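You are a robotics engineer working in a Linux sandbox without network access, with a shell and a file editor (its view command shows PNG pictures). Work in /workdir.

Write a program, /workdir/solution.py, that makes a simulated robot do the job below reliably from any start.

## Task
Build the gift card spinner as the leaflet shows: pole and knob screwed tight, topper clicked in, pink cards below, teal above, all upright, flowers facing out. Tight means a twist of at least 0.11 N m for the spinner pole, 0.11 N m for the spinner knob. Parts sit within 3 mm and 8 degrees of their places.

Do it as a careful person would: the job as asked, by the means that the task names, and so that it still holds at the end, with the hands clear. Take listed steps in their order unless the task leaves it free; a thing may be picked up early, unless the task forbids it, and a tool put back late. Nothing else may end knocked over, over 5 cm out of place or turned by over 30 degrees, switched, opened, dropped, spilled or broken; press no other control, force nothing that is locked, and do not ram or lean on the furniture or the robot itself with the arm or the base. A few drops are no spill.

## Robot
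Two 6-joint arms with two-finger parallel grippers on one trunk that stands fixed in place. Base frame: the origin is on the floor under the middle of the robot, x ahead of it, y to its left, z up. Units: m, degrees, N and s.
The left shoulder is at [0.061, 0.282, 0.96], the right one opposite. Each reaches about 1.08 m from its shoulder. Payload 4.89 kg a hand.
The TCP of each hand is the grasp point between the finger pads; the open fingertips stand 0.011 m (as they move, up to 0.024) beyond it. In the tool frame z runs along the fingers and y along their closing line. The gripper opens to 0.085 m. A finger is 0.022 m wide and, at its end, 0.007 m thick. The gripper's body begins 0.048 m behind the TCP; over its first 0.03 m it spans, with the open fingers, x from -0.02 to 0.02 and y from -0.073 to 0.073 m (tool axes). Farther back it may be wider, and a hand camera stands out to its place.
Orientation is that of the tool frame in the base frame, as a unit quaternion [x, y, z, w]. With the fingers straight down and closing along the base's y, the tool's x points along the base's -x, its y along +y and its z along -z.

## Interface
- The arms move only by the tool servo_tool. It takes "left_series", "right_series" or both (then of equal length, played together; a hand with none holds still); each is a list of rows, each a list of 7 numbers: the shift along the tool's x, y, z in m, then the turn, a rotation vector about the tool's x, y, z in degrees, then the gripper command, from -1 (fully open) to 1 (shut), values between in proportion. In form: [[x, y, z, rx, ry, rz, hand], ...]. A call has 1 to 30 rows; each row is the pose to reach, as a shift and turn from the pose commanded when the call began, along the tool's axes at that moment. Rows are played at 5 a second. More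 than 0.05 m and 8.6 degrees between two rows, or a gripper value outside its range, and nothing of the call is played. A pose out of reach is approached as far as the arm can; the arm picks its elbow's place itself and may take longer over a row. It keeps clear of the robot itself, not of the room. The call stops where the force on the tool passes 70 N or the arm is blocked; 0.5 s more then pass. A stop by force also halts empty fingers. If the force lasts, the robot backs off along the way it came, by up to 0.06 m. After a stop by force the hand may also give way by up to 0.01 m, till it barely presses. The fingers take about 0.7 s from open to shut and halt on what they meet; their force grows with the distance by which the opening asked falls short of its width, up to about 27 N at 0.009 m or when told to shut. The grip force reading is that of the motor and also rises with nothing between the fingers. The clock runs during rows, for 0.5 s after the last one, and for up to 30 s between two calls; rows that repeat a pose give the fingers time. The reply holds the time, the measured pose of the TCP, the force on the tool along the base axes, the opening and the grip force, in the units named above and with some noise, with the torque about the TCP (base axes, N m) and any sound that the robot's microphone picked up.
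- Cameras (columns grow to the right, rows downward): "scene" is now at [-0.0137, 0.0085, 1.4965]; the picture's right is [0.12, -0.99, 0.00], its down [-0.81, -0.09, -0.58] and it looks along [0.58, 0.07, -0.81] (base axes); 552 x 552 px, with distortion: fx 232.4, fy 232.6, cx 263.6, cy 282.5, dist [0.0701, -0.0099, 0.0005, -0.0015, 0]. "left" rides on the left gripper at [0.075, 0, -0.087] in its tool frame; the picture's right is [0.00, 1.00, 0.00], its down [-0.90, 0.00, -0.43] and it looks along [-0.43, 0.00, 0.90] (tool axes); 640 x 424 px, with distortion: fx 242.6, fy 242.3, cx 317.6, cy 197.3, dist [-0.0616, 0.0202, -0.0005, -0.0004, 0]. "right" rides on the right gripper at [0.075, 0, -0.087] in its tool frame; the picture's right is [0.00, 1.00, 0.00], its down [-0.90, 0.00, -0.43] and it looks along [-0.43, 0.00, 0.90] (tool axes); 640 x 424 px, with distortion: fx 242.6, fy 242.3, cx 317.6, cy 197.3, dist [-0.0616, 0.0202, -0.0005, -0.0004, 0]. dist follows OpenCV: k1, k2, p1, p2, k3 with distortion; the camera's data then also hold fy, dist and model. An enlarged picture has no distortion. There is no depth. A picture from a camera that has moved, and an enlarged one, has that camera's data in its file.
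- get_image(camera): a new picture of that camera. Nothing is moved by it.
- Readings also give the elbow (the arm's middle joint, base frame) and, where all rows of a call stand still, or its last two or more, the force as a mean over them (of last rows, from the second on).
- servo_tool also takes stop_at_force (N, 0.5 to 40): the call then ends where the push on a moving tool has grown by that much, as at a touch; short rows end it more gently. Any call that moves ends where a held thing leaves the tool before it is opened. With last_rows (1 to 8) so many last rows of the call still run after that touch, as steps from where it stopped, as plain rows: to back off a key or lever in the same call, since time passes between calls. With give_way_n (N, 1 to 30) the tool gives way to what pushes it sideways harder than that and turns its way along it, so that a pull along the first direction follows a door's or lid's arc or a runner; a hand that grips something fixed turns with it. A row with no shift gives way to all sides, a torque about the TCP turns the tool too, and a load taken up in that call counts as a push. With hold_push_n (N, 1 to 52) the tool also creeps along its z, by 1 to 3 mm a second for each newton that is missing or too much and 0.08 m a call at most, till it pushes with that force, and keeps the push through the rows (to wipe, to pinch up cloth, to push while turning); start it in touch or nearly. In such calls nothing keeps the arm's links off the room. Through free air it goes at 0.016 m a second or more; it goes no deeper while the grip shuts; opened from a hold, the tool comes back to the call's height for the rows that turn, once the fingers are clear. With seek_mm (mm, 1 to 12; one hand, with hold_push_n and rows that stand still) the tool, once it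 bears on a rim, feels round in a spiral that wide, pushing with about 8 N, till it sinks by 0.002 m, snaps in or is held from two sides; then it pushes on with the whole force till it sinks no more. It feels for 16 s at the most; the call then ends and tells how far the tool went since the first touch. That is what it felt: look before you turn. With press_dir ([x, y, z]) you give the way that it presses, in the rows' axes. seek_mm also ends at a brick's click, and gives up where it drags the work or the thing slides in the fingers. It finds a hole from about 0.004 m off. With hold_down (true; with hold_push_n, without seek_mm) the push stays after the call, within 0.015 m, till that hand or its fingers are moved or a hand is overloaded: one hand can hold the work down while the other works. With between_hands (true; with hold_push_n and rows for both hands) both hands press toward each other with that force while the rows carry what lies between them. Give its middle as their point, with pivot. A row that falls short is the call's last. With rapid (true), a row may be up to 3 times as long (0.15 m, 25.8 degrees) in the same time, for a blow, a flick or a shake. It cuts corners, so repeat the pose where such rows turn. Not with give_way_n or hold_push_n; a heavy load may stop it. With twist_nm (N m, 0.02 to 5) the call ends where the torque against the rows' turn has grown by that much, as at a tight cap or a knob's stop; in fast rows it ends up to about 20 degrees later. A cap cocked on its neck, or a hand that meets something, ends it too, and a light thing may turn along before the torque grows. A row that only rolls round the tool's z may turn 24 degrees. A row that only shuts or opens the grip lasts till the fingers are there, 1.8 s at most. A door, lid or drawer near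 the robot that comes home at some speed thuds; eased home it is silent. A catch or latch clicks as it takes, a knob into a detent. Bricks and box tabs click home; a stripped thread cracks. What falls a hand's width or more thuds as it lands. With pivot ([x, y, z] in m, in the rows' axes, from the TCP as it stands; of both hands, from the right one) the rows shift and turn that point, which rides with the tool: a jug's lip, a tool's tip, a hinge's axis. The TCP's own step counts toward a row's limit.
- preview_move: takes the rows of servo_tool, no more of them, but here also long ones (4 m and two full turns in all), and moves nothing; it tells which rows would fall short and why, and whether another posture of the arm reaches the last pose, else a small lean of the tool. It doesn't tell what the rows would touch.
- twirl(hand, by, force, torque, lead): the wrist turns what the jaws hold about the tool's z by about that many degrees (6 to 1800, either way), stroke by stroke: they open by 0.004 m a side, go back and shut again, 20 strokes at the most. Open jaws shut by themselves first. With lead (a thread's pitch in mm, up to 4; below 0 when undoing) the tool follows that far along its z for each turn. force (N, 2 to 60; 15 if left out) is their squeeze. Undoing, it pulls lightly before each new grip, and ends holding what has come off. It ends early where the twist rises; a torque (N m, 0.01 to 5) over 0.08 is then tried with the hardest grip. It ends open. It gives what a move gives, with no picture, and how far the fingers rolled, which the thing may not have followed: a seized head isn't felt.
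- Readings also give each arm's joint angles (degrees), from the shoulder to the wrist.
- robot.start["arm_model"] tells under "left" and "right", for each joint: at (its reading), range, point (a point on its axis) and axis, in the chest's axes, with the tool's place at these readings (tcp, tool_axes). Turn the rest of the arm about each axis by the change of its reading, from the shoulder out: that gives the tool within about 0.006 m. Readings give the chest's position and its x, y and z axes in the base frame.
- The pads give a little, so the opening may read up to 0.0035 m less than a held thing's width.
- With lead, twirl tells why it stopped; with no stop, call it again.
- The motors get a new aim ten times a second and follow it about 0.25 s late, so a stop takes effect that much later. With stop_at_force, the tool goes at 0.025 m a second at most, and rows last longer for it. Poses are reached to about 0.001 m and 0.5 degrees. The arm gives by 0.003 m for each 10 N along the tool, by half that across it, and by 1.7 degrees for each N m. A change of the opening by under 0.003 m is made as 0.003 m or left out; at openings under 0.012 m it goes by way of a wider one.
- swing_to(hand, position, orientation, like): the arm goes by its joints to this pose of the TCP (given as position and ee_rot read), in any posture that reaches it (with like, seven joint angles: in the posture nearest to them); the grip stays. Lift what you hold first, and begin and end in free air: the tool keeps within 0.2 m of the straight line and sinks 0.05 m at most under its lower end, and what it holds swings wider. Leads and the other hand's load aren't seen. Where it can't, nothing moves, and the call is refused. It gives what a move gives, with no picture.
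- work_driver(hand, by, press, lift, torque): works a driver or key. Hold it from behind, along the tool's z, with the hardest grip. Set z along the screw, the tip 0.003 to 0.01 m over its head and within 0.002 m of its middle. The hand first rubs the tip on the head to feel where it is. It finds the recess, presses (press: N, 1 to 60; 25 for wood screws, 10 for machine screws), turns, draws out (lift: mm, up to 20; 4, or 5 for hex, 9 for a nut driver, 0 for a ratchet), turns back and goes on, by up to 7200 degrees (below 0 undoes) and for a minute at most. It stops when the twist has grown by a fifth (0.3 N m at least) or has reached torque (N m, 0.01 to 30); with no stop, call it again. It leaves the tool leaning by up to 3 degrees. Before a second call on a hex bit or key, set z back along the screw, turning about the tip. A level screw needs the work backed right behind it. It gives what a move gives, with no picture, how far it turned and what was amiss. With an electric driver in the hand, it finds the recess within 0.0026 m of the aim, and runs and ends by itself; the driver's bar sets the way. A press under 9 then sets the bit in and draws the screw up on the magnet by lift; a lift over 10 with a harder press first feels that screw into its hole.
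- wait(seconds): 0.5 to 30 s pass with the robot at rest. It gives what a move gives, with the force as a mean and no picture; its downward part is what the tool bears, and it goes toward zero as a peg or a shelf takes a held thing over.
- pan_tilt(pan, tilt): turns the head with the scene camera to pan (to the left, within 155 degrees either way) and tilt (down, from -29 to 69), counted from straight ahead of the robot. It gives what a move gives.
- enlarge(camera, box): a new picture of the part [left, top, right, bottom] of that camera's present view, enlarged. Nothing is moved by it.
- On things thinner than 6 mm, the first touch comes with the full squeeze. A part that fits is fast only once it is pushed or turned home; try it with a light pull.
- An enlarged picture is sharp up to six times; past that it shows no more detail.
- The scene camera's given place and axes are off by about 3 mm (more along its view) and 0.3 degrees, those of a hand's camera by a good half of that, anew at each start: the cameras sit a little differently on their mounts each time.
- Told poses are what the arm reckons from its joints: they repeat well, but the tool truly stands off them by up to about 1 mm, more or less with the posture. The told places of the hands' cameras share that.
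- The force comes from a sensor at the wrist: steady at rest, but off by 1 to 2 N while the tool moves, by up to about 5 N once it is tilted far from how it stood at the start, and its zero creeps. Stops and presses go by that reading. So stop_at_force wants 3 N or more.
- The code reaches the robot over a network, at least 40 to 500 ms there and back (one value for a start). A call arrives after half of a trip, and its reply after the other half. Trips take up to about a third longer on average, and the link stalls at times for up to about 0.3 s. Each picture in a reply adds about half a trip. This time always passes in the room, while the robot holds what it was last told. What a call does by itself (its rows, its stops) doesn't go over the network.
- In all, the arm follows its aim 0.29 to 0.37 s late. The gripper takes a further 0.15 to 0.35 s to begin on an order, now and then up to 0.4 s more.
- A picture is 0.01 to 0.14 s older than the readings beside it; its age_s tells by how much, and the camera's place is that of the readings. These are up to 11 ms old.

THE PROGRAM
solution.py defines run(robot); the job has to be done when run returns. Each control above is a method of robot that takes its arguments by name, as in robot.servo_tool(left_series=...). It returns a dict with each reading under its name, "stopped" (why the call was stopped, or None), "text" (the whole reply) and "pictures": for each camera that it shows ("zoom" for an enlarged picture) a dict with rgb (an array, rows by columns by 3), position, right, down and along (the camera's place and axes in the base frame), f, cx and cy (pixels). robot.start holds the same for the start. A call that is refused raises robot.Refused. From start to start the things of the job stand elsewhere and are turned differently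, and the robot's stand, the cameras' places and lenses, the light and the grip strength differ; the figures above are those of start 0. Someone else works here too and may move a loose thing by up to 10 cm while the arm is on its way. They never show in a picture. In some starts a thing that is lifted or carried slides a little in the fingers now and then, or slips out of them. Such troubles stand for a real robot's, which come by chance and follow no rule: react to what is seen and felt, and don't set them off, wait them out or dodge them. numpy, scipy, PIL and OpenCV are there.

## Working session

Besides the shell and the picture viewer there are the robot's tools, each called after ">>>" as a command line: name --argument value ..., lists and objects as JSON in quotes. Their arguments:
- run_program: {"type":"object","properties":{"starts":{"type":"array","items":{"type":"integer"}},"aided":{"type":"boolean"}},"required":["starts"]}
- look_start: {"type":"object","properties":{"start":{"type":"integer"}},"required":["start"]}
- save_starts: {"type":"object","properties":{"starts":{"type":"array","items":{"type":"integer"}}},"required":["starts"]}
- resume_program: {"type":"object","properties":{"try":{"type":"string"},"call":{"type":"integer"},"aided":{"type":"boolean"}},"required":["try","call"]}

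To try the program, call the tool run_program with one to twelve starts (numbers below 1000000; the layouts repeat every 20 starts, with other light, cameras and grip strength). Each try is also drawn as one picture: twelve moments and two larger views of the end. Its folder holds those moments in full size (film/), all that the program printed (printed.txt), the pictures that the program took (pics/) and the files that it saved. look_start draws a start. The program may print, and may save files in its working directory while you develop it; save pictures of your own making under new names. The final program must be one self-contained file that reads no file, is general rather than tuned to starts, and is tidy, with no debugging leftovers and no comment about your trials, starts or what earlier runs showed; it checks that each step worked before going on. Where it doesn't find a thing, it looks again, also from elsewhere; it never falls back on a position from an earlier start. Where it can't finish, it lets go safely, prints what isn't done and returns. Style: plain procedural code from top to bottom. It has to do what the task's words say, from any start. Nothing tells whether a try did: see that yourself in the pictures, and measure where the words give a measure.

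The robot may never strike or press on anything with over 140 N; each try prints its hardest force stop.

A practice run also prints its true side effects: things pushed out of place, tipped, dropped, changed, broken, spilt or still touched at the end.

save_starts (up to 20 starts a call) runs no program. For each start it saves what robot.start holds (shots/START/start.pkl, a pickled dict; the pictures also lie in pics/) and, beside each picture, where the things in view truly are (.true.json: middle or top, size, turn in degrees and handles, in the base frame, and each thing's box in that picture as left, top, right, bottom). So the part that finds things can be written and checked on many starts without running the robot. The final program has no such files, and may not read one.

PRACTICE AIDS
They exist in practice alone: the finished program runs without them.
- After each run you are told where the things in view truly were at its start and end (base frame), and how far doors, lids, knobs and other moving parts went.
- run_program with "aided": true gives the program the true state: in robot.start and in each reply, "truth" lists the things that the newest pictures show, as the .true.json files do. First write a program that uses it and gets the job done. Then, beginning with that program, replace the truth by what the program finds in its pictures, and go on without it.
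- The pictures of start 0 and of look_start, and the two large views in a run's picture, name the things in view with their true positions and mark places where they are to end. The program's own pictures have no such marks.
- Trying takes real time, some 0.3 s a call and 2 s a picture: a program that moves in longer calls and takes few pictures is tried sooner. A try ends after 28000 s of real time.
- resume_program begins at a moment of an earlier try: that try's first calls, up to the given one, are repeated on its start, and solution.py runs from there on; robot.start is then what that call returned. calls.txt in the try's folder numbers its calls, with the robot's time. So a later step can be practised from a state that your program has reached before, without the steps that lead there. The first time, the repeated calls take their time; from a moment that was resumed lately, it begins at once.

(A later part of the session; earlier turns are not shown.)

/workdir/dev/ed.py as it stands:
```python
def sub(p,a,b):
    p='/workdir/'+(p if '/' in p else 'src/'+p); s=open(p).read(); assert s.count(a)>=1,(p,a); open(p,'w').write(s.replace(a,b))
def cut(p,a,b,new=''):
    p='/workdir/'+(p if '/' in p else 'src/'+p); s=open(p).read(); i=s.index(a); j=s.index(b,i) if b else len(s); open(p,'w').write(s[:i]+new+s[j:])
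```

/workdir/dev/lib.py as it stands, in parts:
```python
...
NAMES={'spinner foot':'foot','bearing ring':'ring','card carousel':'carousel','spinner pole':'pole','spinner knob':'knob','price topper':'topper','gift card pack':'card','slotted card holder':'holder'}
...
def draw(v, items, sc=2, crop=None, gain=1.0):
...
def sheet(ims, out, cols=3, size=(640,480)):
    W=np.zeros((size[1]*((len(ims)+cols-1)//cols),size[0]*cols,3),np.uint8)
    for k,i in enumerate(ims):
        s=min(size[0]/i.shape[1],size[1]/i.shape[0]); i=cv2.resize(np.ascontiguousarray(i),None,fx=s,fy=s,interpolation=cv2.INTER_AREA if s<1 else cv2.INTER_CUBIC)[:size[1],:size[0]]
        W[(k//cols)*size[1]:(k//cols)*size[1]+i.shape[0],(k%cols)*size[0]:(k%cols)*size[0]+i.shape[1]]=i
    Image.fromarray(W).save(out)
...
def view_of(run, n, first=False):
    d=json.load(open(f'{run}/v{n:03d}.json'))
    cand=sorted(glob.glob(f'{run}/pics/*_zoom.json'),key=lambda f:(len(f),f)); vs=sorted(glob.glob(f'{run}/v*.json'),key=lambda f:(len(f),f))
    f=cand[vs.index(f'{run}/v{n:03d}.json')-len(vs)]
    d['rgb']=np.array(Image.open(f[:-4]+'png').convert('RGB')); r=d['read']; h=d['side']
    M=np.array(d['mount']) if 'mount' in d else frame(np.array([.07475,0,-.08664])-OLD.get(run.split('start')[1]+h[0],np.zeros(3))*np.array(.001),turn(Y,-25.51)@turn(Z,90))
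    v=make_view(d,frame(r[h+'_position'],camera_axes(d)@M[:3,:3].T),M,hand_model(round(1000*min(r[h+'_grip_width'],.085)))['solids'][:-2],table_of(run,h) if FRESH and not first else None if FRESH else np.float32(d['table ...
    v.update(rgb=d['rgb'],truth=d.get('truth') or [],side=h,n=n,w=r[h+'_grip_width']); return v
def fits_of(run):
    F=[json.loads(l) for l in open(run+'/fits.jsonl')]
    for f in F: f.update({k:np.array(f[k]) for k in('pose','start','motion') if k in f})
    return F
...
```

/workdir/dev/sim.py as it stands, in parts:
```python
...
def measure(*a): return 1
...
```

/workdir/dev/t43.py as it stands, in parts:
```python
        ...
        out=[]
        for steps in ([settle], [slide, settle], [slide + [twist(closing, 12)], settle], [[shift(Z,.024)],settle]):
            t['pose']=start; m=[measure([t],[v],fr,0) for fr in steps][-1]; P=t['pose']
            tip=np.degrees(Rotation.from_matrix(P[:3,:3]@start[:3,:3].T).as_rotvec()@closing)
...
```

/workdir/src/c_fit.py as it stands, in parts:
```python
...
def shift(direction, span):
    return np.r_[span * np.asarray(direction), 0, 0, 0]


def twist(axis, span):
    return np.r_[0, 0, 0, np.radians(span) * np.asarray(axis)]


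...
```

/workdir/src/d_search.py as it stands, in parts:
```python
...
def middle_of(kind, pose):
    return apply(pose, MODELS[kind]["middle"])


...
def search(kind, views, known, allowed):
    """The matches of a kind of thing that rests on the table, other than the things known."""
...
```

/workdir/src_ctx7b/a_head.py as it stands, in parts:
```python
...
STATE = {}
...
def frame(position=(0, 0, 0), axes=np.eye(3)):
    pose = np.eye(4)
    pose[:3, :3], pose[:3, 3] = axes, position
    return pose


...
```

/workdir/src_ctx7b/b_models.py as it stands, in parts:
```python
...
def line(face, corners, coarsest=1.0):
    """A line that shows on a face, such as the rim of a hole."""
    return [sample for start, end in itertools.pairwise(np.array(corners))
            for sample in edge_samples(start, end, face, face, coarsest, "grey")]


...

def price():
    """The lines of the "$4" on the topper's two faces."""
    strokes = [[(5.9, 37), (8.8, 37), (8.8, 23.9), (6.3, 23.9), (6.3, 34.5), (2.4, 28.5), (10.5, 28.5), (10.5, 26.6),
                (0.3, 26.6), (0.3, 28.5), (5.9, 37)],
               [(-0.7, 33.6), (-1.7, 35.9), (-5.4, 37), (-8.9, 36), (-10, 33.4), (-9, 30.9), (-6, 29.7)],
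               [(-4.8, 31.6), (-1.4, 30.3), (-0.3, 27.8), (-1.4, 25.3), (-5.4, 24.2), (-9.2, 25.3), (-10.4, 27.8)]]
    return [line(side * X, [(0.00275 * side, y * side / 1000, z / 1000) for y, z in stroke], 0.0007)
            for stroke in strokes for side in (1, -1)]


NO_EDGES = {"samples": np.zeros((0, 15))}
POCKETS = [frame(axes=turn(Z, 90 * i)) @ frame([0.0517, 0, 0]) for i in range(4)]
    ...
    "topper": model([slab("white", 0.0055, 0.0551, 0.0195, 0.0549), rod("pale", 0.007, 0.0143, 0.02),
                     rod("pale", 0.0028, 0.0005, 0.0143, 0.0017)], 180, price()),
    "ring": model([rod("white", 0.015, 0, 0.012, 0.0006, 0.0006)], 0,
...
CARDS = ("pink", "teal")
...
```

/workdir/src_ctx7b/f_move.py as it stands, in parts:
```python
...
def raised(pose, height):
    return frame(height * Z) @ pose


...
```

View /workdir/m.png

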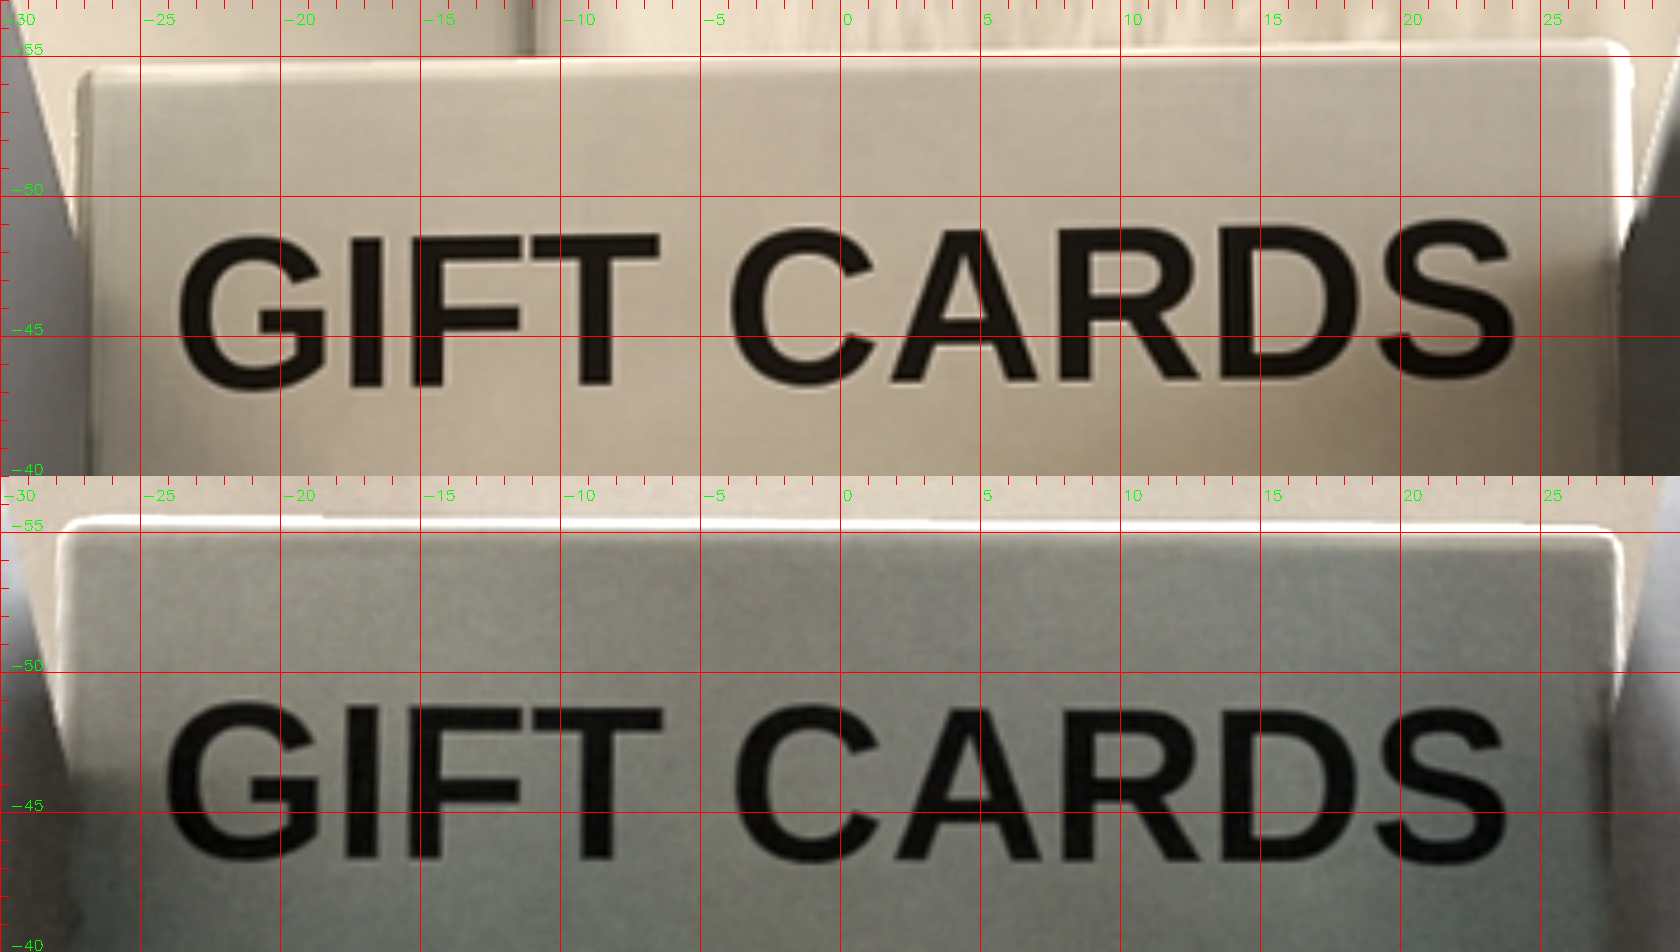

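```bash
cd /workdir && export OMP_NUM_THREADS=1 OPENBLAS_NUM_THREADS=1 && python3 - <<'E'
exec(open('dev/ed.py').read())
cut('b_models.py','def price():','NO_EDGES =','''def lettering():
    """The lines of the "$4" and, finer, of the words on the topper's two faces."""
    price = [[(5.9, 37), (8.8, 37), (8.8, 23.9), (6.3, 23.9), (6.3, 34.5), (2.4, 28.5), (10.5, 28.5), (10.5, 26.6),
              (0.3, 26.6), (0.3, 28.5), (5.9, 37)],
             [(-0.7, 33.6), (-1.7, 35.9), (-5.4, 37), (-8.9, 36), (-10, 33.4), (-9, 30.9), (-6, 29.7)],
             [(-4.8, 31.6), (-1.4, 30.3), (-0.3, 27.8), (-1.4, 25.3), (-5.4, 24.2), (-9.2, 25.3), (-10.4, 27.8)]]
    bow = np.array([(1.5, 48.55), (0, 48.8), (-1.85, 48.1), (-2.7, 46), (-1.85, 43.9), (0, 43.25), (1.5, 43.55)])
    words = [bow - [21.1, 0], bow - [1.1, 0], bow[1:-1] * [-1, 1] + [15.75, 0], [(-15.35, 48.7), (-6.4, 48.7)],
             [(1.85, 43.35), (3.85, 48.7), (5.15, 48.7), (7.1, 43.35)],
             [(23.7, 47.5), (23, 48.5), (21.6, 48.8), (20, 48.4), (19.45, 47.3), (20.1, 46.1)],
             [(23.2, 46.1), (23.9, 44.9), (23.2, 43.7), (21.6, 43.25), (20, 43.6), (19.2, 44.7)]]
    words += [[(y, 43.35), (y, 48)] for y in (-17.55, -16.42, -15.35, -9.25, -8.1, 7.9, 9.0, 13.6, 14.75)]
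    return [line(side * X, [(0.00275 * side, y * side / 1000, z / 1000) for y, z in stroke], coarsest)
            for strokes, coarsest in ((price, 0.0007), (words, 0.0003)) for stroke in strokes for side in (1, -1)]


''')
sub('b_models.py','180, price())','180, lettering())')
E
(python3 dev/t43.py topper 0 > o1.txt 2>&1 & python3 dev/t43.py topper 1 > o2.txt 2>&1; wait); cat o1.txt o2.txt | sort -k4,4 | sed 's/_start/_/; s/topper //' | cut -d'|' -f1-4 | grep -v "T8[345]"
```

```text
014_3   455 p -1 T 0.0 | 0.57 e 1.5 t 0.2( -0.0) | 0.58 e 1.0 t 0.2( +0.0) | 0.58 e 2.7 t 1.6( +1.7) 
014_7   379 p +0 T 0.0 | 0.49 e 1.5 t 0.6( +0.0) | 0.53 e 1.0 t 0.4( +0.0) | 0.53 e 0.9 t 0.4( -0.0) 
014_8   372 p -1 T 0.0 | 0.51 e 1.7 t 2.4( -0.0) | 0.56 e 1.1 t 0.4( -0.0) | 0.55 e 0.8 t 0.4( -0.6) 
014_9   370 p +0 T 0.0 | 0.55 e 2.6 t 0.4( +0.0) | 0.59 e 0.5 t 0.1( +0.0) | 0.60 e 1.1 t 0.7( +0.6) 
016_10  404 p+10 T88.0 | 0.22 e 8.7 t84.1( -0.0) | 0.48 e 4.7 t84.1( +0.0) | 0.56 e 0.5 t88.0( +4.0) 
016_10  406 p+10 T88.0 | 0.47 e 6.5 t84.2( -0.0) | 0.48 e 6.1 t84.2( +0.0) | 0.51 e 4.8 t85.3( +1.1) 
014_9   340 p+36 T 0.0 | 0.52 e 0.6 t 0.2( -0.0) | 0.52 e 0.6 t 0.1( +0.0) | 0.51 e 0.8 t 1.3( -1.2) 
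019_69  349 p+36 T 1.0 | 0.50 e 0.8 t 0.4( +0.0) | 0.50 e 0.8 t 0.4( +0.0) | 0.50 e 0.9 t 2.0( -2.1) 
016_36  410 p+45 T 1.0 | 0.48 e 0.5 t 0.4( +0.0) | 0.49 e 0.5 t 0.4( +0.0) | 0.48 e 0.5 t 0.7( -0.3) 
015_11  445 p+46 T 2.0 | 0.47 e 1.2 t 0.2( +0.0) | 0.48 e 2.2 t 0.6( +0.0) | 0.48 e 2.6 t 2.6( -2.4) 
015_12  378 p+46 T 1.0 | 0.48 e 0.3 t 0.5( +0.0) | 0.48 e 0.6 t 0.5( +0.0) | 0.48 e 0.6 t 0.3( +0.3) 
015_13  408 p+46 T 2.0 | 0.53 e 0.9 t 0.5( -0.0) | 0.53 e 1.5 t 0.5( -0.0) | 0.53 e 1.5 t 1.5( -1.1) 
015_2   518 p+46 T 1.0 | 0.50 e 1.4 t 0.7( -0.0) | 0.50 e 1.5 t 0.6( +0.0) | 0.50 e 1.5 t 0.5( -0.2) 
015_2   521 p+46 T 0.0 | 0.52 e 1.1 t 0.1( -0.0) | 0.51 e 1.2 t 0.1( -0.0) | 0.51 e 1.1 t 0.5( +0.5) 
015_6   434 p+46 T 0.0 | 0.53 e 1.0 t 0.3( -0.0) | 0.54 e 1.0 t 0.3( +0.0) | 0.54 e 1.0 t 0.5( +0.2) 
016_10  424 p+46 T 0.0 | 0.49 e 0.6 t 0.1( +0.0) | 0.49 e 1.0 t 0.2( -0.0) | 0.49 e 1.0 t 0.6( +0.7) 
016_38  408 p+46 T 0.0 | 0.49 e 0.8 t 0.2( +0.0) | 0.49 e 1.0 t 0.4( -0.0) | 0.49 e 0.9 t 0.5( +0.6) 
016_39  437 p+46 T 0.0 | 0.51 e 0.9 t 0.3( +0.0) | 0.50 e 1.0 t 0.2( -0.0) | 0.50 e 1.0 t 0.3( +0.4) 
014_3   429 p+56 T 1.0 | 0.49 e 1.5 t 0.3( +0.0) | 0.49 e 1.2 t 0.2( -0.0) | 0.49 e 1.0 t 0.9( +0.9) 
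014_8   339 p+56 T 0.0 | 0.48 e 0.5 t 0.1( -0.0) | 0.48 e 0.9 t 0.1( -0.0) | 0.48 e 0.7 t 1.9( +2.0) 
015_2   461 p+56 T 2.0 | 0.21 e 6.9 t 0.4( +0.0) | 0.50 e 1.5 t 0.5( -0.0) | 0.50 e 1.6 t 2.5( -2.2) 
017_48  603 p+56 T 1.0 | 0.49 e 0.9 t 0.3( -0.0) | 0.49 e 0.5 t 0.4( -0.0) | 0.49 e 0.7 t 1.2( +1.1) 
017_52  565 p+56 T 0.0 | 0.47 e 0.3 t 0.5( +0.0) | 0.48 e 1.3 t 0.4( +0.0) | 0.48 e 0.9 t 1.8( +1.9) 
017_53  478 p+56 T 0.0 | 0.50 e 1.2 t 0.5( +0.0) | 0.50 e 1.6 t 0.3( +0.0) | 0.50 e 1.5 t 0.7( +0.6) 
018_61  684 p+56 T 0.0 | 0.50 e 0.5 t 0.4( -0.0) | 0.50 e 0.6 t 0.4( -0.0) | 0.49 e 0.5 t 1.9( +1.5) 
018_65  533 p+56 T 1.0 | 0.48 e 1.0 t 0.5( -0.0) | 0.49 e 0.9 t 0.5( -0.0) | 0.48 e 0.9 t 1.2( +0.9) 
018_66  561 p+56 T 0.0 | 0.53 e 0.3 t 0.6( -0.0) | 0.52 e 0.4 t 0.3( +0.0) | 0.51 e 2.2 t 7.2( +7.2) 
019_72  464 p+56 T 1.0 | 0.48 e 0.8 t 0.2( -0.0) | 0.49 e 1.1 t 0.2( +0.0) | 0.49 e 1.0 t 0.6( +0.8) 
019_80  425 p+56 T 5.0 | 0.51 e 2.3 t 0.4( +0.0) | 0.52 e 0.3 t 0.5( +0.0) | 0.52 e 0.9 t 4.2( -4.4) 
016_34  378 p+57 T 2.0 | 0.48 e 1.2 t 0.2( -0.0) | 0.48 e 0.9 t 0.2( -0.0) | 0.48 e 0.9 t 0.4( -0.2) 
019_73  395 p+57 T 0.0 | 0.53 e 1.5 t 0.3( -0.0) | 0.53 e 1.5 t 0.3( -0.0) | 0.53 e 1.2 t 2.0( +2.3) 
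019_80  438 p+57 T24.0 | 0.30 e 6.0 t 1.6( -0.0) | 0.38 e 2.0 t 0.9( -0.0) | 0.51 e 0.8 t24.3(-23.6) 
015_2   464 p+62 T 8.0 | 0.50 e 1.0 t 0.3( -0.0) | 0.50 e 1.7 t 0.3( -0.0) | 0.49 e 1.4 t 8.1( -8.4) 
014_7   356 p+66 T 1.0 | 0.47 e 1.8 t 0.2( -0.0) | 0.46 e 1.2 t 0.2( -0.0) | 0.46 e 1.3 t 0.7( -0.6) 
015_0   414 p+66 T 1.0 | 0.48 e 1.2 t 0.3( -0.0) | 0.48 e 0.9 t 0.3( +0.0) | 0.48 e 1.0 t 0.7( +0.4) 
017_47  576 p+66 T 0.0 | 0.51 e 1.2 t 0.3( +0.0) | 0.51 e 2.0 t 0.3( +0.0) | 0.51 e 1.7 t 0.9( +0.9) 
018_63  573 p+66 T 0.0 | 0.50 e 0.9 t 0.2( -0.0) | 0.50 e 1.2 t 0.2( -0.0) | 0.50 e 1.0 t 1.1( +1.1) 
018_67  512 p+66 T 0.0 | 0.49 e 0.9 t 0.2( +0.0) | 0.49 e 0.9 t 0.2( +0.0) | 0.49 e 0.9 t 0.8( +0.7) 
018_64  581 p-32 T 1.0 | 0.78 e 2.4 t 1.6( +0.0) | 0.70 e10.0 t 0.5( +0.0) | 0.83 e 2.0 t 1.4( +1.2) 
019_70  546 p-53 T 0.0 | 0.64 e 1.1 t 0.2( +0.0) | 0.64 e 1.1 t 0.3( +0.0) | 0.64 e 1.0 t 0.3( -0.1) 
019_75  410 p-53 T 0.0 | 0.61 e 0.7 t 0.2( -0.0) | 0.61 e 0.7 t 0.2( -0.0) | 0.61 e 0.7 t 0.2( +0.0) 
016_35  374 p-56 T 3.0 | 0.56 e 7.0 t 1.0( -0.0) | 0.53 e 8.3 t 0.8( -0.0) | 0.62 e 1.4 t 2.5( +2.2) 
016_37  398 p-56 T 3.0 | 0.32 e 3.2 t 1.9( +0.0) | 0.48 e10.6 t 0.7( +0.0) | 0.62 e 0.3 t 3.1( +2.8) 
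016_37  401 p-56 T 3.0 | 0.49 e11.6 t 0.1( -0.0) | 0.48 e11.9 t 0.1( -0.0) | 0.52 e 2.1 t 2.8( +2.7) 
016_4   451 p-56 T 1.0 | 0.65 e 1.2 t 0.7( +0.0) | 0.66 e 1.6 t 0.9( -0.0) | 0.66 e 0.9 t 0.7( +0.6) 
018_62  747 p-56 T 3.0 | 0.49 e 1.3 t 1.9( +0.0) | 0.49 e 1.3 t 1.8( +0.0) | 0.64 e 0.2 t 3.0( +3.1) 
019_70  543 p-56 T 3.0 | 0.50 e 5.0 t 1.9( -0.0) | 0.49 e10.0 t 0.9( +0.0) | 0.64 e 0.4 t 2.8( +2.7) 
019_75  407 p-56 T 3.0 | 0.43 e 5.4 t 2.9( -0.0) | 0.47 e 0.9 t 0.6( -0.0) | 0.61 e 9.3 t20.1(+20.2) 
```

```bash
cd /workdir && sed -n 13,217p src/h_plan.py
```

```text
def fingertips(kind, tool):
    """The height of the lowest corner of the fingertips, when they are round the thing."""
    width = GRIPS[kind][1]
    corners = itertools.product((-0.011, 0.011), (-width / 2 - SLACK, width / 2 + SLACK), [finger_tip(width)])
    return apply(tool, list(corners))[:, 2].min()


def grip_on(kind, pose):
    """Where the pads take the thing, in its own frame, and its width there.
    One that is upside down is taken by its other end, a carousel then by a pocket."""
    height, width = GRIPS[kind]
    if pose[2, 2] > -0.5 or kind == "topper":
        return height * Z, width
    if kind == "carousel":
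        return apply(POCKETS[0], 0.012 * Z), 0.064
    return apply(other_end(kind), height * Z), width


def grip_pose(kind, pose, spin, pitch, skew=0):
    """The tool's pose for a grip that closes along the thing's y, turned by the spin about the thing's z."""
    (point, width), pose = grip_on(kind, pose), pose @ frame(axes=turn(Z, spin))
    lean = turn(Z, heading(pose[:3, 1]) - 90 + skew) @ turn(X, np.degrees(np.arcsin(pose[2, 1])))
    tool = frame(apply(pose, point), lean) @ tool_pose(0, 0, pitch) @ frame((0.012 - finger_tip(width)) * Z)
    return raised(tool, max(0, TABLE + 0.0015 - fingertips(kind, tool)))


def rise_over(kind, pose, tool):
    """How far the tool has to rise for the fingertips to be over the thing."""
    return apply(pose, MODELS[kind]["probes"])[:, 2].max() + 0.012 - fingertips(kind, tool)


def strain(hand, tool, rise):
    """A cost for how hard the pose is on the arm. It is infinite if the pose, or that so much over it, is out of
    reach, or if no way led there before."""
    over = raised(tool, rise)
    if not (reaches(hand, tool, 0.004) and reaches(hand, over, 0.004)) or any(
            np.allclose(over[:3], pose[:3], atol=[0.2, 0.2, 0.2, 0.02]) for pose in STATE[hand]["dead ends"]):
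        return np.inf
    _, stretch, roll = arm_shape(hand, tool)
    return (tool_angles(tool)[1] / 30) ** 2 + (tool[2, 1] / 0.3) ** 2 + (roll / 170) ** 4 + (stretch / 0.8) ** 12


def crowding(hand, tool, opening, around):
    room = min(clearance(hand, tool, opening, around), 0.03)
    return 0.02 / room if room > 0.002 else np.inf


def grips_for(thing, at_foot=False):
    """The grips that can be had on the thing as it is: cost, hand, the tool's pose in the thing's frame, and width.
    A lying thing may be taken a little askew, for the closing jaws turn it straight, and a lying card at its foot
    if its head is hemmed in."""
    kind, pose = thing["kind"], thing["pose"]
    if thing["state"] == "held":
        return [(0, thing["hand"], inverse(thing["held"]), thing["width"])]
    step, width, grips = MODELS[kind]["period"] or (30 if spins(kind, pose) else 180), grip_on(kind, pose)[1], []
    around, fingers = obstacles([thing]), hand_model(round(1000 * (width + SLACK)))
    skews = (0, -15, 15) if abs(pose[2, 2]) < 0.9 else (0,)
    for spin, skew, pitch in itertools.product(range(0, 360, step), skews, range(-60, 41, 10)):
        tool = grip_pose(kind, pose @ other_end(kind) if at_foot else pose, spin, pitch, skew)
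        if abs(tool[2, 1]) < 0.7 and gap(fingers, tool, MODELS[kind], pose) > 0.002:
            for hand in HANDS:
                cost = strain(hand, tool, rise_over(kind, pose, tool)) + abs(skew) / 2
                cost += crowding(hand, tool, width + SLACK, around) if cost < np.inf else 0
                grips += [(cost, hand, inverse(pose) @ tool, width)] * int(cost < np.inf)
    return grips if grips or at_foot or kind not in CARDS or abs(pose[2, 2]) > 0.5 else grips_for(thing, True)


def best_way(thing, grips, goals):
    """The cheapest way to take the thing to one of the goals with one grip; its cost is infinite if there is none.
    A goal is the thing that it is to sit on, or None for the table, and the pose relative to that.
    A card goes onto the spinner only if its flower has been seen, or will be as it is picked up."""
    kind, ways = thing["kind"], []
    for (cost, hand, grip, width), (host, seat) in itertools.product(grips, goals):
        if host and kind in CARDS and not thing.get("checked") and (grip @ STATE[hand]["mount"])[0, 3] < 0.045:
            continue
        tool = (host["pose"] if host else np.eye(4)) @ seat @ grip
        least, most = (-FITTINGS[kind][2] - 9, FITTINGS[kind][2] + 9) if host else (-65, 45)
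        fall = max(TABLE - fingertips(kind, tool), 0)
        if abs(tool[2, 1]) < 0.1 and least < tool_angles(tool)[1] < most and fall < 0.02:
            rise = FITTINGS[kind][0] + 0.012 if host else 0.03
            ways.append({"cost": cost + strain(hand, tool, rise) + 6000 * fall, "thing": thing, "hand": hand,
                         "grip": grip, "width": width, "host": host, "seat": seat, "rise": rise, "tool": tool})
    best, around = {"cost": np.inf}, obstacles([thing])
    for way in sorted(ways, key=lambda way: way["cost"]):
        if way["cost"] + 0.6 >= best["cost"]:
            break
        way["cost"] += crowding(way["hand"], way["tool"], way["width"] + SLACK, around)
        best = cheapest([best, way])
    return best


def cheapest(ways):
    return min(ways, key=lambda way: way["cost"], default={"cost": np.inf})


def footprints(bodies):
    return np.vstack([apply(pose, shape["probes"])[:, :2] for shape, pose in bodies])


def table_cells(margin=0.015):
    """Places that are on the table, for they lie by a margin among the things that stood on it; and by how far."""
    cells = GRID[::3, ::3].reshape(-1, 2)
    inset = -(cells @ STATE["table"][:, :2].T + STATE["table"][:, 2]).max(1)
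    return cells[inset > margin], inset[inset > margin]


def free_spots(thing, reserved):
    """A few places within easy reach where the thing has room, the best first."""
    (cells, inset), radius = table_cells(), np.linalg.norm(MODELS[thing["kind"]]["probes"][:, :2], axis=1).max()
    room = cKDTree(footprints(obstacles([thing]) + reserved)).query(cells)[0] - radius
    reach = np.min([np.linalg.norm(cells - arm_base(hand)[:2], axis=1) for hand in HANDS], axis=0)
    worth = (np.minimum(room, 0.08) + np.minimum(inset, 0.05) - 0.5 * np.maximum(reach - 0.74, 0)
             - 0.08 * np.linalg.norm(cells - thing["pose"][:2, 3], axis=1))
    worth[(room < max(0.018, 0.045 - radius)) | (reach > 0.84) | (reach < 0.5)] = -np.inf
    spots = []
    while len(spots) < 8 and worth.max() > -np.inf:
        spots.append(cells[worth.argmax()])
        worth[np.linalg.norm(cells - spots[-1], axis=1) < 0.06] = -np.inf
    return spots


def places_to_rest(thing, reserved):
    """For one spot after another: groups of like goals, and the goals that stand there.
    A card stands only in an empty slot of a holder, unless it can't be aimed."""
    kind, standing = thing["kind"], []
    slotted = kind in CARDS and not thing.get("askew")
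    if slotted:
        standing = [(None, slot @ frame(axes=turn(Z, yaw))) for slot in STATE["slots"] for yaw in (0, 180)
                    if all(apart(slot[:3, 3], card["pose"][:3, 3]) > 0.03 for card in things_that_are("loose", *CARDS))]
        yield [[goal] for goal in standing], standing
    faces = [frame(axes=turn(Z, spin)) for spin in range(0, 360, MODELS[kind]["period"] or 180)]
    for spot in free_spots(thing, reserved):
        poses = [resting(kind, stance, spot, yaw) for stance in STANCES[kind] for yaw in range(0, 360, 30)]
        lying = [[(None, pose @ face) for face in faces] for pose in poses if pose[2, 2] < 0.9]
        if not slotted:
            standing = [(None, pose) for pose in poses if pose[2, 2] > 0.9 and pose[2, 3] < TABLE + 0.001]
        yield [standing] * (not slotted) + lying, standing


def cost_from(thing, pose, onward, standing):
    """What it would cost to take the thing from this pose to an onward goal, or first to stand it up."""
    now = dict(thing)
    thing.update(pose=pose, state="loose")
    grips = grips_for(thing)
    costs = [best_way(thing, grips, onward)["cost"], 100]
    if pose[2, 2] < 0.9:
        costs.append(best_way(thing, grips, standing)["cost"] + 15)
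    thing.update(now)
    return min(costs)


def way_to_table(thing, onward=(), reserved=()):
    """The best way to set the thing down with room round it, so that it can go on to the onward goals."""
    grips, best = grips_for(thing), {"cost": np.inf}
    for groups, standing in places_to_rest(thing, list(reserved)):
        for way in (best_way(thing, grips, goals) for goals in groups):
            if onward and way["cost"] < best["cost"]:
                way["cost"] += cost_from(thing, way["seat"], onward, standing)
            best = cheapest([best, way])
        if best["cost"] < 15:
            break
    return best


def way_to_drag(thing):
    """The best way to draw a thing toward the open: the step, the hand, and the pose that presses on the thing."""
    shape, pose, around = MODELS[thing["kind"]], thing["pose"], obstacles([thing])
    middle, points = middle_of(thing["kind"], pose), apply(pose, shape["probes"])
    others, table = cKDTree(footprints(around)), cKDTree(table_cells(0)[0])

    def worth(step):
        room = np.minimum(others.query(points[:, :2] + step[:2])[0], 0.08).mean()
        least = min(gap(shape, frame(share * step) @ pose, *body) for body in around for share in (0.2, 0.4, 0.7, 1))
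        return room + 10 * min(least + 0.002, 0) - 2 * table.query((middle + step)[:2])[0]

    step, ways = max((turn(Z, yaw) @ (0.07 * X) for yaw in range(0, 360, 20)), key=worth), []
    for share in (0, 0.35, 0.7):
        ahead = middle + share * step * np.max((points - middle) @ step) / (step @ step)
        column = ahead + np.arange(0.08, -0.08, -0.001)[:, None] * Z
        top = column[np.argmin(np.maximum(distances(shape, pose, column), 0))]
        for hand, yaw, pitch in itertools.product(HANDS, range(0, 360, 30), (0, 20, 40)):
            tool = tool_pose(top, yaw, pitch) @ frame(-finger_tip(0) * Z)
            cost = 3 * share + strain(hand, tool, 0.03) + strain(hand, frame(step) @ tool, 0.04)
            if cost < np.inf:
                cost += sum(crowding(hand, frame(done * step) @ tool, 0, around) for done in (0, 0.5, 1))
                ways.append({"cost": cost, "step": step, "hand": hand, "tool": tool})
    return cheapest(ways)


def place_for_foot(foot):
    """The nearest place at which both arms reach all round the spinner, and the loose parts that are in its way."""
    cells, inset = table_cells()
    cells, inset = np.vstack([foot["pose"][:2, 3], cells]), np.r_[1, inset]
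    parts = things_that_are("loose", "carousel", "ring", "pole", "knob", "topper")
    in_way = np.array([np.linalg.norm(cells - middle_of(part["kind"], part["pose"])[:2], axis=1)
                       < (0.15 if part["kind"] == "carousel" else 0.122) for part in parts])
    reach = np.max([np.linalg.norm(cells - arm_base(hand)[:2], axis=1) for hand in HANDS], axis=0)
    room = cKDTree(footprints(obstacles([foot, *parts]))).query(cells)[0]
    cost = (np.linalg.norm(cells - cells[0], axis=1) + 0.2 * in_way.sum(0) + 20 * np.maximum(reach - 0.8, 0)
            + 100 * np.maximum(0.095 - room, 0) + 8 * np.maximum(0.06 - inset, 0))
    cost[0] -= 0.12
    best = cost.argmin()
    return cells[best], [part for part, flags in zip(parts, in_way) if flags[best]]
```

```bash
cd /workdir && export OMP_NUM_THREADS=1 OPENBLAS_NUM_THREADS=1 && (timeout 570 python3 dev/t43.py pole,knob,ring,carousel,foot,pink,teal 0 > o1.txt 2>&1 & timeout 570 python3 dev/t43.py pole,knob,ring,carousel,foot,pink,teal 1 > o2.txt 2>&1; wait); cat o1.txt o2.txt > dev/held_hyp.txt; wc -l dev/held_hyp.txt; tail -n1 o1.txt o2.txt
```

```text
714 dev/held_hyp.txt
==> o1.txt <==
019_start77   84 carousel p -0 T 0.0 | 0.56 e 0.6 t 0.7( +0.0) | 0.56 e 0.8 t 0.4( +0.0) | 0.58 e 0.1 t 0.6( +0.7) | 0.57 e 0.2 t 0.5( -0.0)

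==> o2.txt <==
019_start80  392 teal   p -0 T 0.0 | 0.71 e 0.6 t 0.3( -0.0) | 0.71 e 0.6 t 0.3( -0.0) | 0.71 e 0.3 t 0.2( -0.2) | 0.71 e 0.6 t 0.3( -0.0)
```

```bash
cd /workdir && cat > dev/t44.py <<'E'
import re,numpy as np
R=[]
for l in open('dev/held_hyp.txt'):
    p=l.split('|')
    if len(p)<5: continue
    T=float(re.search(r'T\s*([\d.]+)',p[0]).group(1))
    H=np.array([[float(x) for x in re.search(r'([\d.]+) e\s*([\d.]+) t\s*([\d.]+)\(\s*([+-][\d.]+)',h).groups()] for h in p[1:]])
    R.append((l.strip(),T,H))
def old(H):
    least,b=.3,0
    for i in range(3):
        if H[i,0]>least: least,b=1.15*H[i,0],i
    return b
def new(w): return lambda H:int(np.argmax(H[:,0]*w))
def bad(T,h): return h[1]>3 or abs(h[2]-T)>3
for name,rule in [('old',old)]+[(str(w),new(np.array(w))) for w in ([1,.87,.85,.87],[1,.87,.82,.87],[1,.87,.8,.87],[1,.9,.87,.9],[1,.93,.9,.93],[1,.87,.85,.9],[1,.87,.85,.84],[1,.9,.85,.93])]:
    print(name,sum(bad(T,H[rule(H)]) for l,T,H in R),'mean e %.2f'%np.mean([min(H[rule(H),1],5) for l,T,H in R]),'oracle',sum(all(bad(T,h) for h in H) for l,T,H in R))
rule=new(np.array([1,.9,.87,.9]))
for l,T,H in R:
    if bad(T,H[rule(H)]) or bad(T,H[old(H)]): print(old(H),rule(H),l.replace('_start','_'))
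E
python3 dev/t44.py
```

```text
old 23 mean e 1.02 oracle 12
[1, 0.87, 0.85, 0.87] 21 mean e 1.01 oracle 12
[1, 0.87, 0.82, 0.87] 21 mean e 1.01 oracle 12
[1, 0.87, 0.8, 0.87] 21 mean e 1.01 oracle 12
[1, 0.9, 0.87, 0.9] 20 mean e 1.01 oracle 12
[1, 0.93, 0.9, 0.93] 17 mean e 1.00 oracle 12
[1, 0.87, 0.85, 0.9] 20 mean e 1.00 oracle 12
[1, 0.87, 0.85, 0.84] 21 mean e 1.01 oracle 12
[1, 0.9, 0.85, 0.93] 19 mean e 1.00 oracle 12
0 0 014_0   379 teal   p -2 T 2.0 | 0.55 e 3.7 t 0.6( -0.0) | 0.52 e 5.6 t 1.0( +0.0) | 0.56 e 4.3 t 2.8( +2.8) | 0.57 e 3.8 t 0.7( -0.0)
0 0 015_0    49 foot   p+10 T 0.0 | 0.66 e 3.6 t 0.3( -0.0) | 0.67 e 3.3 t 0.2( +0.0) | 0.67 e 3.3 t 0.2( +0.1) | 0.67 e 3.2 t 0.2( +0.0)
0 1 015_11   49 foot   p -0 T 0.0 | 0.57 e 3.6 t 0.5( -0.0) | 0.64 e 2.8 t 0.1( +0.0) | 0.65 e 2.7 t 0.2( -0.2) | 0.64 e 2.8 t 0.1( +0.0)
0 2 017_41  133 foot   p +0 T 0.0 | 0.16 e33.6 t 1.2( +0.0) | 0.24 e28.1 t 0.6( +0.0) | 0.28 e19.7 t 3.0( +3.0) | 0.20 e13.0 t 0.7( +0.0)
0 0 018_62  578 teal   p+41 T12.0 | 0.46 e 7.4 t 0.3( +0.0) | 0.48 e10.9 t 0.3( +0.0) | 0.48 e10.6 t 0.2( +0.5) | 0.41 e 9.0 t 2.5( +0.1)
1 2 018_62  580 teal   p+40 T13.0 | 0.40 e 7.9 t 0.6( -0.0) | 0.46 e13.2 t 0.5( +0.0) | 0.48 e14.5 t 3.1( -3.2) | 0.40 e 7.8 t 0.6( -0.0)
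0 0 018_62  582 teal   p+37 T16.0 | 0.49 e14.0 t 0.3( -0.0) | 0.49 e13.9 t 0.3( -0.0) | 0.49 e13.8 t 0.3( +0.1) | 0.49 e14.0 t 0.3( -0.0)
2 2 018_62  651 teal   p-27 T 1.0 | 0.55 e 2.2 t 0.4( -0.0) | 0.55 e 1.4 t 0.8( +0.0) | 0.74 e 5.1 t 7.4( -7.2) | 0.54 e 2.4 t 0.4( -0.0)
0 0 018_62  659 teal   p-34 T 7.0 | 0.83 e 5.5 t 0.3( +0.0) | 0.82 e 5.4 t 0.4( +0.0) | 0.83 e 6.0 t 2.3( -0.8) | 0.82 e 5.1 t 0.3( +0.0)
0 0 019_71  100 pole   p+20 T 0.0 | 0.35 e13.0 t 0.7( +0.0) | 0.36 e11.7 t 0.1( +0.0) | 0.38 e10.6 t 9.4( +9.5) | 0.35 e13.0 t 0.7( +0.0)
0 0 019_71  132 pole   p+20 T 1.0 | 0.34 e14.6 t 0.1( -0.0) | 0.37 e12.7 t 0.1( -0.0) | 0.38 e11.1 t 5.8( +5.9) | 0.37 e12.8 t 0.2( -0.0)
0 3 019_71  164 pole   p+20 T 1.0 | 0.35 e14.1 t 0.2( +0.0) | 0.38 e12.0 t 0.2( +0.0) | 0.37 e 9.0 t 0.1( +0.3) | 0.45 e 3.1 t 0.2( +0.0)
1 3 019_71  196 pole   p+20 T 3.0 | 0.33 e17.3 t 0.1( -0.0) | 0.39 e11.5 t 0.2( -0.0) | 0.39 e11.7 t 0.9( -0.8) | 0.42 e 2.0 t 0.2( -0.0)
0 0 019_71  198 pole   p+20 T 3.0 | 0.39 e11.6 t 0.2( -0.0) | 0.39 e11.6 t 0.2( -0.0) | 0.39 e11.6 t 0.2( -0.1) | 0.39 e11.6 t 0.2( -0.0)
0 0 019_73   48 foot   p +0 T 0.0 | 0.56 e 3.2 t 0.5( -0.0) | 0.61 e 2.3 t 0.2( -0.0) | 0.61 e 2.3 t 0.4( -0.2) | 0.61 e 2.3 t 0.2( +0.0)
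0 0 014_4   278 pink   p+11 T 1.0 | 0.55 e 4.3 t 1.1( -0.0) | 0.58 e 3.2 t 0.3( -0.0) | 0.62 e 1.9 t 0.5( -0.6) | 0.55 e 4.4 t 0.3( -0.0)
0 0 015_2    74 foot   p +0 T 0.0 | 0.58 e 3.2 t 0.5( +0.0) | 0.61 e 2.5 t 0.1( -0.0) | 0.61 e 2.5 t 0.2( +0.2) | 0.61 e 2.5 t 0.1( -0.0)
0 0 015_6   355 teal   p +1 T 0.0 | 0.65 e 3.2 t 0.5( +0.0) | 0.71 e 1.9 t 0.2( +0.0) | 0.71 e 1.9 t 0.2( -0.0) | 0.65 e 3.2 t 0.5( +0.0)
0 0 017_43   61 foot   p+10 T 0.0 | 0.61 e 3.1 t 0.1( +0.0) | 0.60 e 3.2 t 0.4( +0.0) | 0.60 e 3.2 t 0.5( +0.2) | 0.60 e 3.2 t 0.4( +0.0)
2 3 017_49   89 foot   p -0 T 0.0 | 0.22 e33.1 t 1.1( -0.0) | 0.26 e23.7 t 0.2( -0.0) | 0.36 e14.4 t 9.3( -9.2) | 0.51 e 1.7 t 0.6( +0.0)
0 0 018_67   48 ring   p+10 T 1.0 | 0.57 e 3.1 t 0.9( -0.0) | 0.57 e 2.2 t 1.4( -0.0) | 0.57 e 2.1 t 1.3( +0.6) | 0.56 e 3.3 t 0.8( +0.0)
0 0 018_67  145 pole   p-50 T 1.0 | 0.51 e 3.7 t 0.9( -0.0) | 0.53 e 2.2 t 0.7( +0.0) | 0.53 e 4.2 t 1.4( -1.0) | 0.51 e 3.3 t 0.8( +0.0)
0 0 019_75   65 foot   p -0 T 0.0 | 0.65 e 3.2 t 0.4( +0.0) | 0.65 e 2.9 t 0.4( -0.0) | 0.66 e 2.9 t 0.4( -0.1) | 0.65 e 2.9 t 0.4( -0.0)
```

```bash
cd /workdir && export OMP_NUM_THREADS=1 OPENBLAS_NUM_THREADS=1 && python3 - <<'E'
exec(open('/workdir/dev/lib.py').read())
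ims=[]
for run,n in (('019_start71',100),('019_start71',132),('019_start71',198),('018_start62',578)):
    run='runs/'+run; v=view_of(run,n); f=[f for f in fits_of(run) if f['views'][0]==n][0]
    STATE.update(refuted=[],things=[dict(x,pose=np.array(x['pose'])) for x in f['before']],slots=[np.array(s) for s in f['slots']]); t=STATE['things'][f['first']]; P=t['pose']; k=t['kind']
    x=min([x for x in v['truth'] if NAMES.get(x['name'])==('card' if k in CARDS else k)],key=lambda x:np.linalg.norm(x['centre']-middle_of(k,P)))
    across, closing, along = v["tool"][:3, :3].T; out=[]
    for d in np.arange(-24,7,3):
        t['pose']=raised(P,d/1000); m=measure([t],[v],[shift(across,.003),shift(along,.003),shift(closing,.0007)],0); out.append('%d:%.2f(e%.0f)'%(d,m,1000*np.linalg.norm(x['centre']-middle_of(k,t['pose']))))
    print(run,n,*out)
    ims.append(np.ascontiguousarray(draw(v,[(k,frame(x['centre']-middle_of(k,P))@P)],2,200,1.1)))
sheet(ims,'m.png',4,(450,560))
E
```

```text
runs/019_start71 100 -24:0.30(e10) -21:0.31(e8) -18:0.38(e5) -15:0.40(e2) -12:0.40(e2) -9:0.40(e2) -6:0.35(e10) -3:0.35(e10) 0:0.37(e11) 3:0.34(e15) 6:0.32(e22)
runs/019_start71 132 -24:0.34(e9) -21:0.36(e8) -18:0.45(e5) -15:0.45(e5) -12:0.43(e4) -9:0.37(e4) -6:0.36(e10) -3:0.36(e10) 0:0.35(e13) 3:0.33(e14) 6:0.33(e23)
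runs/019_start71 198 -24:0.32(e11) -21:0.32(e11) -18:0.42(e5) -15:0.43(e6) -12:0.42(e5) -9:0.43(e1) -6:0.38(e5) -3:0.39(e12) 0:0.39(e12) 3:0.39(e12) 6:0.33(e14)
runs/018_start62 578 -24:0.38(e24) -21:0.43(e22) -18:0.41(e21) -15:0.38(e17) -12:0.40(e12) -9:0.40(e12) -6:0.42(e8) -3:0.41(e8) 0:0.42(e8) 3:0.42(e8) 6:0.39(e11)
```

View /workdir/m.png

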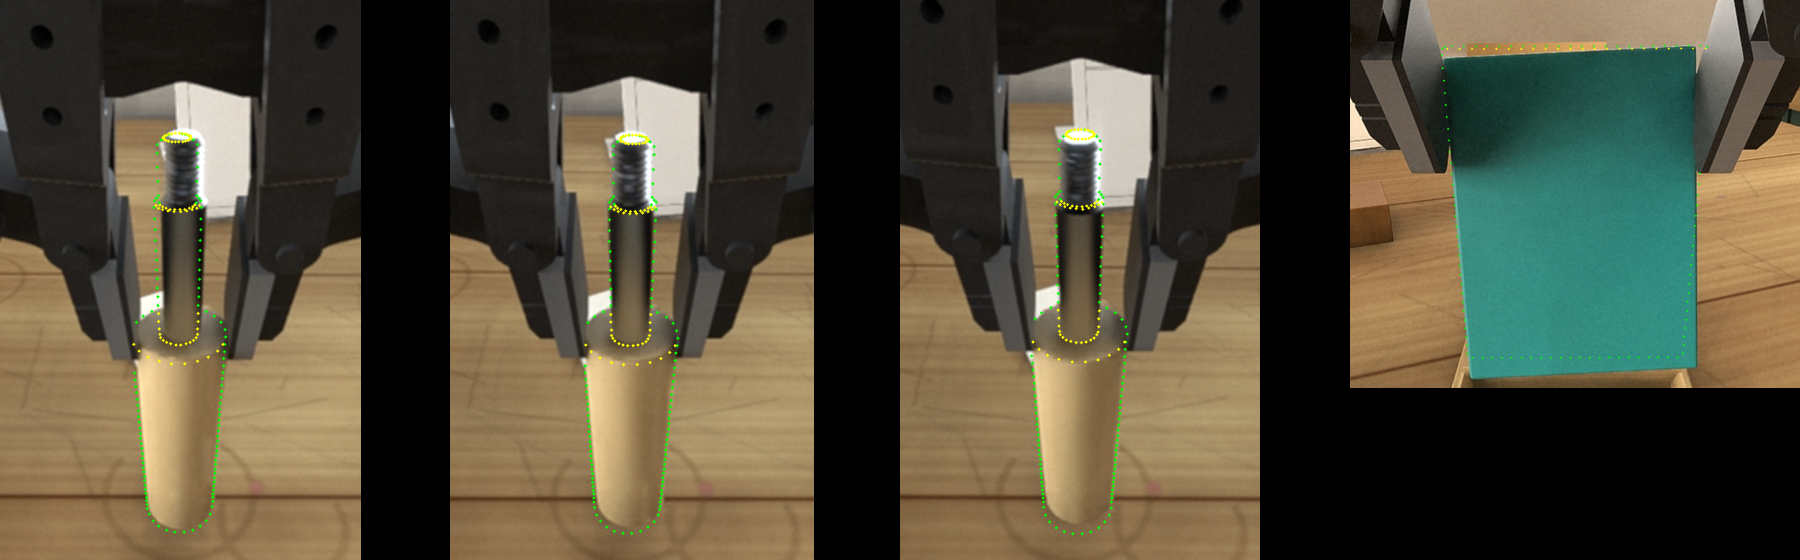

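```bash
cd /workdir && export OMP_NUM_THREADS=1 OPENBLAS_NUM_THREADS=1 && python3 - <<'E'
s=open('dev/t43.py').read()
s=s.replace("for steps in ([settle], [slide, settle], [slide + [twist(closing, 12)], settle], [[shift(Z,.024)],settle]):","fine=[shift(across,.0015),shift(along,.0015),shift(closing,.0007),twist(across,.7),twist(closing,2)]+[x/4 for x in spin]\n        for sunk,steps in ((.015,[slide, settle]), (0,[slide + [twist(closing, 12)], fine])):")
s=s.replace("t['pose']=start; m=","t['pose']=raised(start,-sunk); m=")
open('dev/t45.py','w').write(s)
E
K=pole,knob,ring,carousel,foot,pink,teal,topper
(timeout 575 python3 dev/t45.py $K 0 > o1.txt 2>&1 & timeout 575 python3 dev/t45.py $K 1 > o2.txt 2>&1; wait); cat o1.txt o2.txt > dev/held_hyp2.txt; wc -l dev/held_hyp2.txt; grep topper dev/held_hyp2.txt | grep -v "T8[345]\|p-[35]" | sort -k4,4 | sed 's/_start/_/; s/topper //' | cut -d'|' -f1,3 | paste - - 
```

```text
777 dev/held_hyp2.txt
014_3   455 p -1 T 0.0 | 0.60 e 1.3 t 0.5( +0.7)	014_7   379 p +0 T 0.0 | 0.53 e 1.0 t 0.3( -0.0)
014_8   372 p -1 T 0.0 | 0.56 e 1.3 t 0.5( +0.1)	014_9   370 p +0 T 0.0 | 0.60 e 1.0 t 0.6( +0.5)
016_10  404 p+10 T88.0 | 0.56 e 1.9 t89.2( +5.1)	016_10  406 p+10 T88.0 | 0.47 e 5.6 t84.9( +0.7)
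014_9   340 p+36 T 0.0 | 0.51 e 0.8 t 1.4( -1.3)	019_69  349 p+36 T 1.0 | 0.50 e 0.9 t 2.0( -2.2)
016_36  410 p+45 T 1.0 | 0.48 e 0.6 t 0.5( -0.3)	015_11  445 p+46 T 2.0 | 0.48 e 2.5 t 1.3( -1.1)
015_12  378 p+46 T 1.0 | 0.48 e 0.7 t 0.3( +0.4)	015_13  408 p+46 T 2.0 | 0.53 e 1.6 t 0.8( -0.4)
015_2   518 p+46 T 1.0 | 0.50 e 1.4 t 1.3( +0.9)	015_2   521 p+46 T 0.0 | 0.52 e 1.1 t 0.8( +0.9)
015_6   434 p+46 T 0.0 | 0.54 e 0.9 t 0.5( +0.2)	016_10  424 p+46 T 0.0 | 0.49 e 0.9 t 0.2( +0.3)
016_38  408 p+46 T 0.0 | 0.49 e 1.0 t 0.3( +0.2)	016_39  437 p+46 T 0.0 | 0.51 e 0.8 t 0.6( -0.3)
014_3   429 p+56 T 1.0 | 0.49 e 1.1 t 0.4( +0.5)	014_8   339 p+56 T 0.0 | 0.48 e 0.6 t 1.5( +1.6)
015_2   461 p+56 T 2.0 | 0.51 e 1.5 t 0.7( +0.7)	017_48  603 p+56 T 1.0 | 0.49 e 0.6 t 1.0( +0.9)
017_52  565 p+56 T 0.0 | 0.48 e 0.8 t 1.8( +1.8)	017_53  478 p+56 T 0.0 | 0.50 e 1.2 t 1.7( +1.6)
018_61  684 p+56 T 0.0 | 0.50 e 0.4 t 0.5( +0.1)	018_65  533 p+56 T 1.0 | 0.49 e 0.9 t 1.0( +0.7)
018_66  561 p+56 T 0.0 | 0.53 e 1.4 t 5.5( +5.5)	019_72  464 p+56 T 1.0 | 0.49 e 1.1 t 0.2( +0.4)
019_80  425 p+56 T 5.0 | 0.52 e 0.8 t 3.6( -3.9)	016_34  378 p+57 T 2.0 | 0.48 e 1.1 t 0.9( -0.7)
019_73  395 p+57 T 0.0 | 0.53 e 1.2 t 2.5( +2.8)	019_80  438 p+57 T24.0 | 0.51 e 0.7 t24.2(-23.5)
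015_2   464 p+62 T 8.0 | 0.50 e 1.0 t 4.4( -4.7)	014_7   356 p+66 T 1.0 | 0.46 e 1.3 t 0.9( -0.8)
015_0   414 p+66 T 1.0 | 0.48 e 1.0 t 0.8( +0.5)	017_47  576 p+66 T 0.0 | 0.51 e 1.6 t 1.1( +1.0)
018_63  573 p+66 T 0.0 | 0.50 e 1.0 t 1.2( +1.2)	018_67  512 p+66 T 0.0 | 0.50 e 0.9 t 0.8( +0.7)
```

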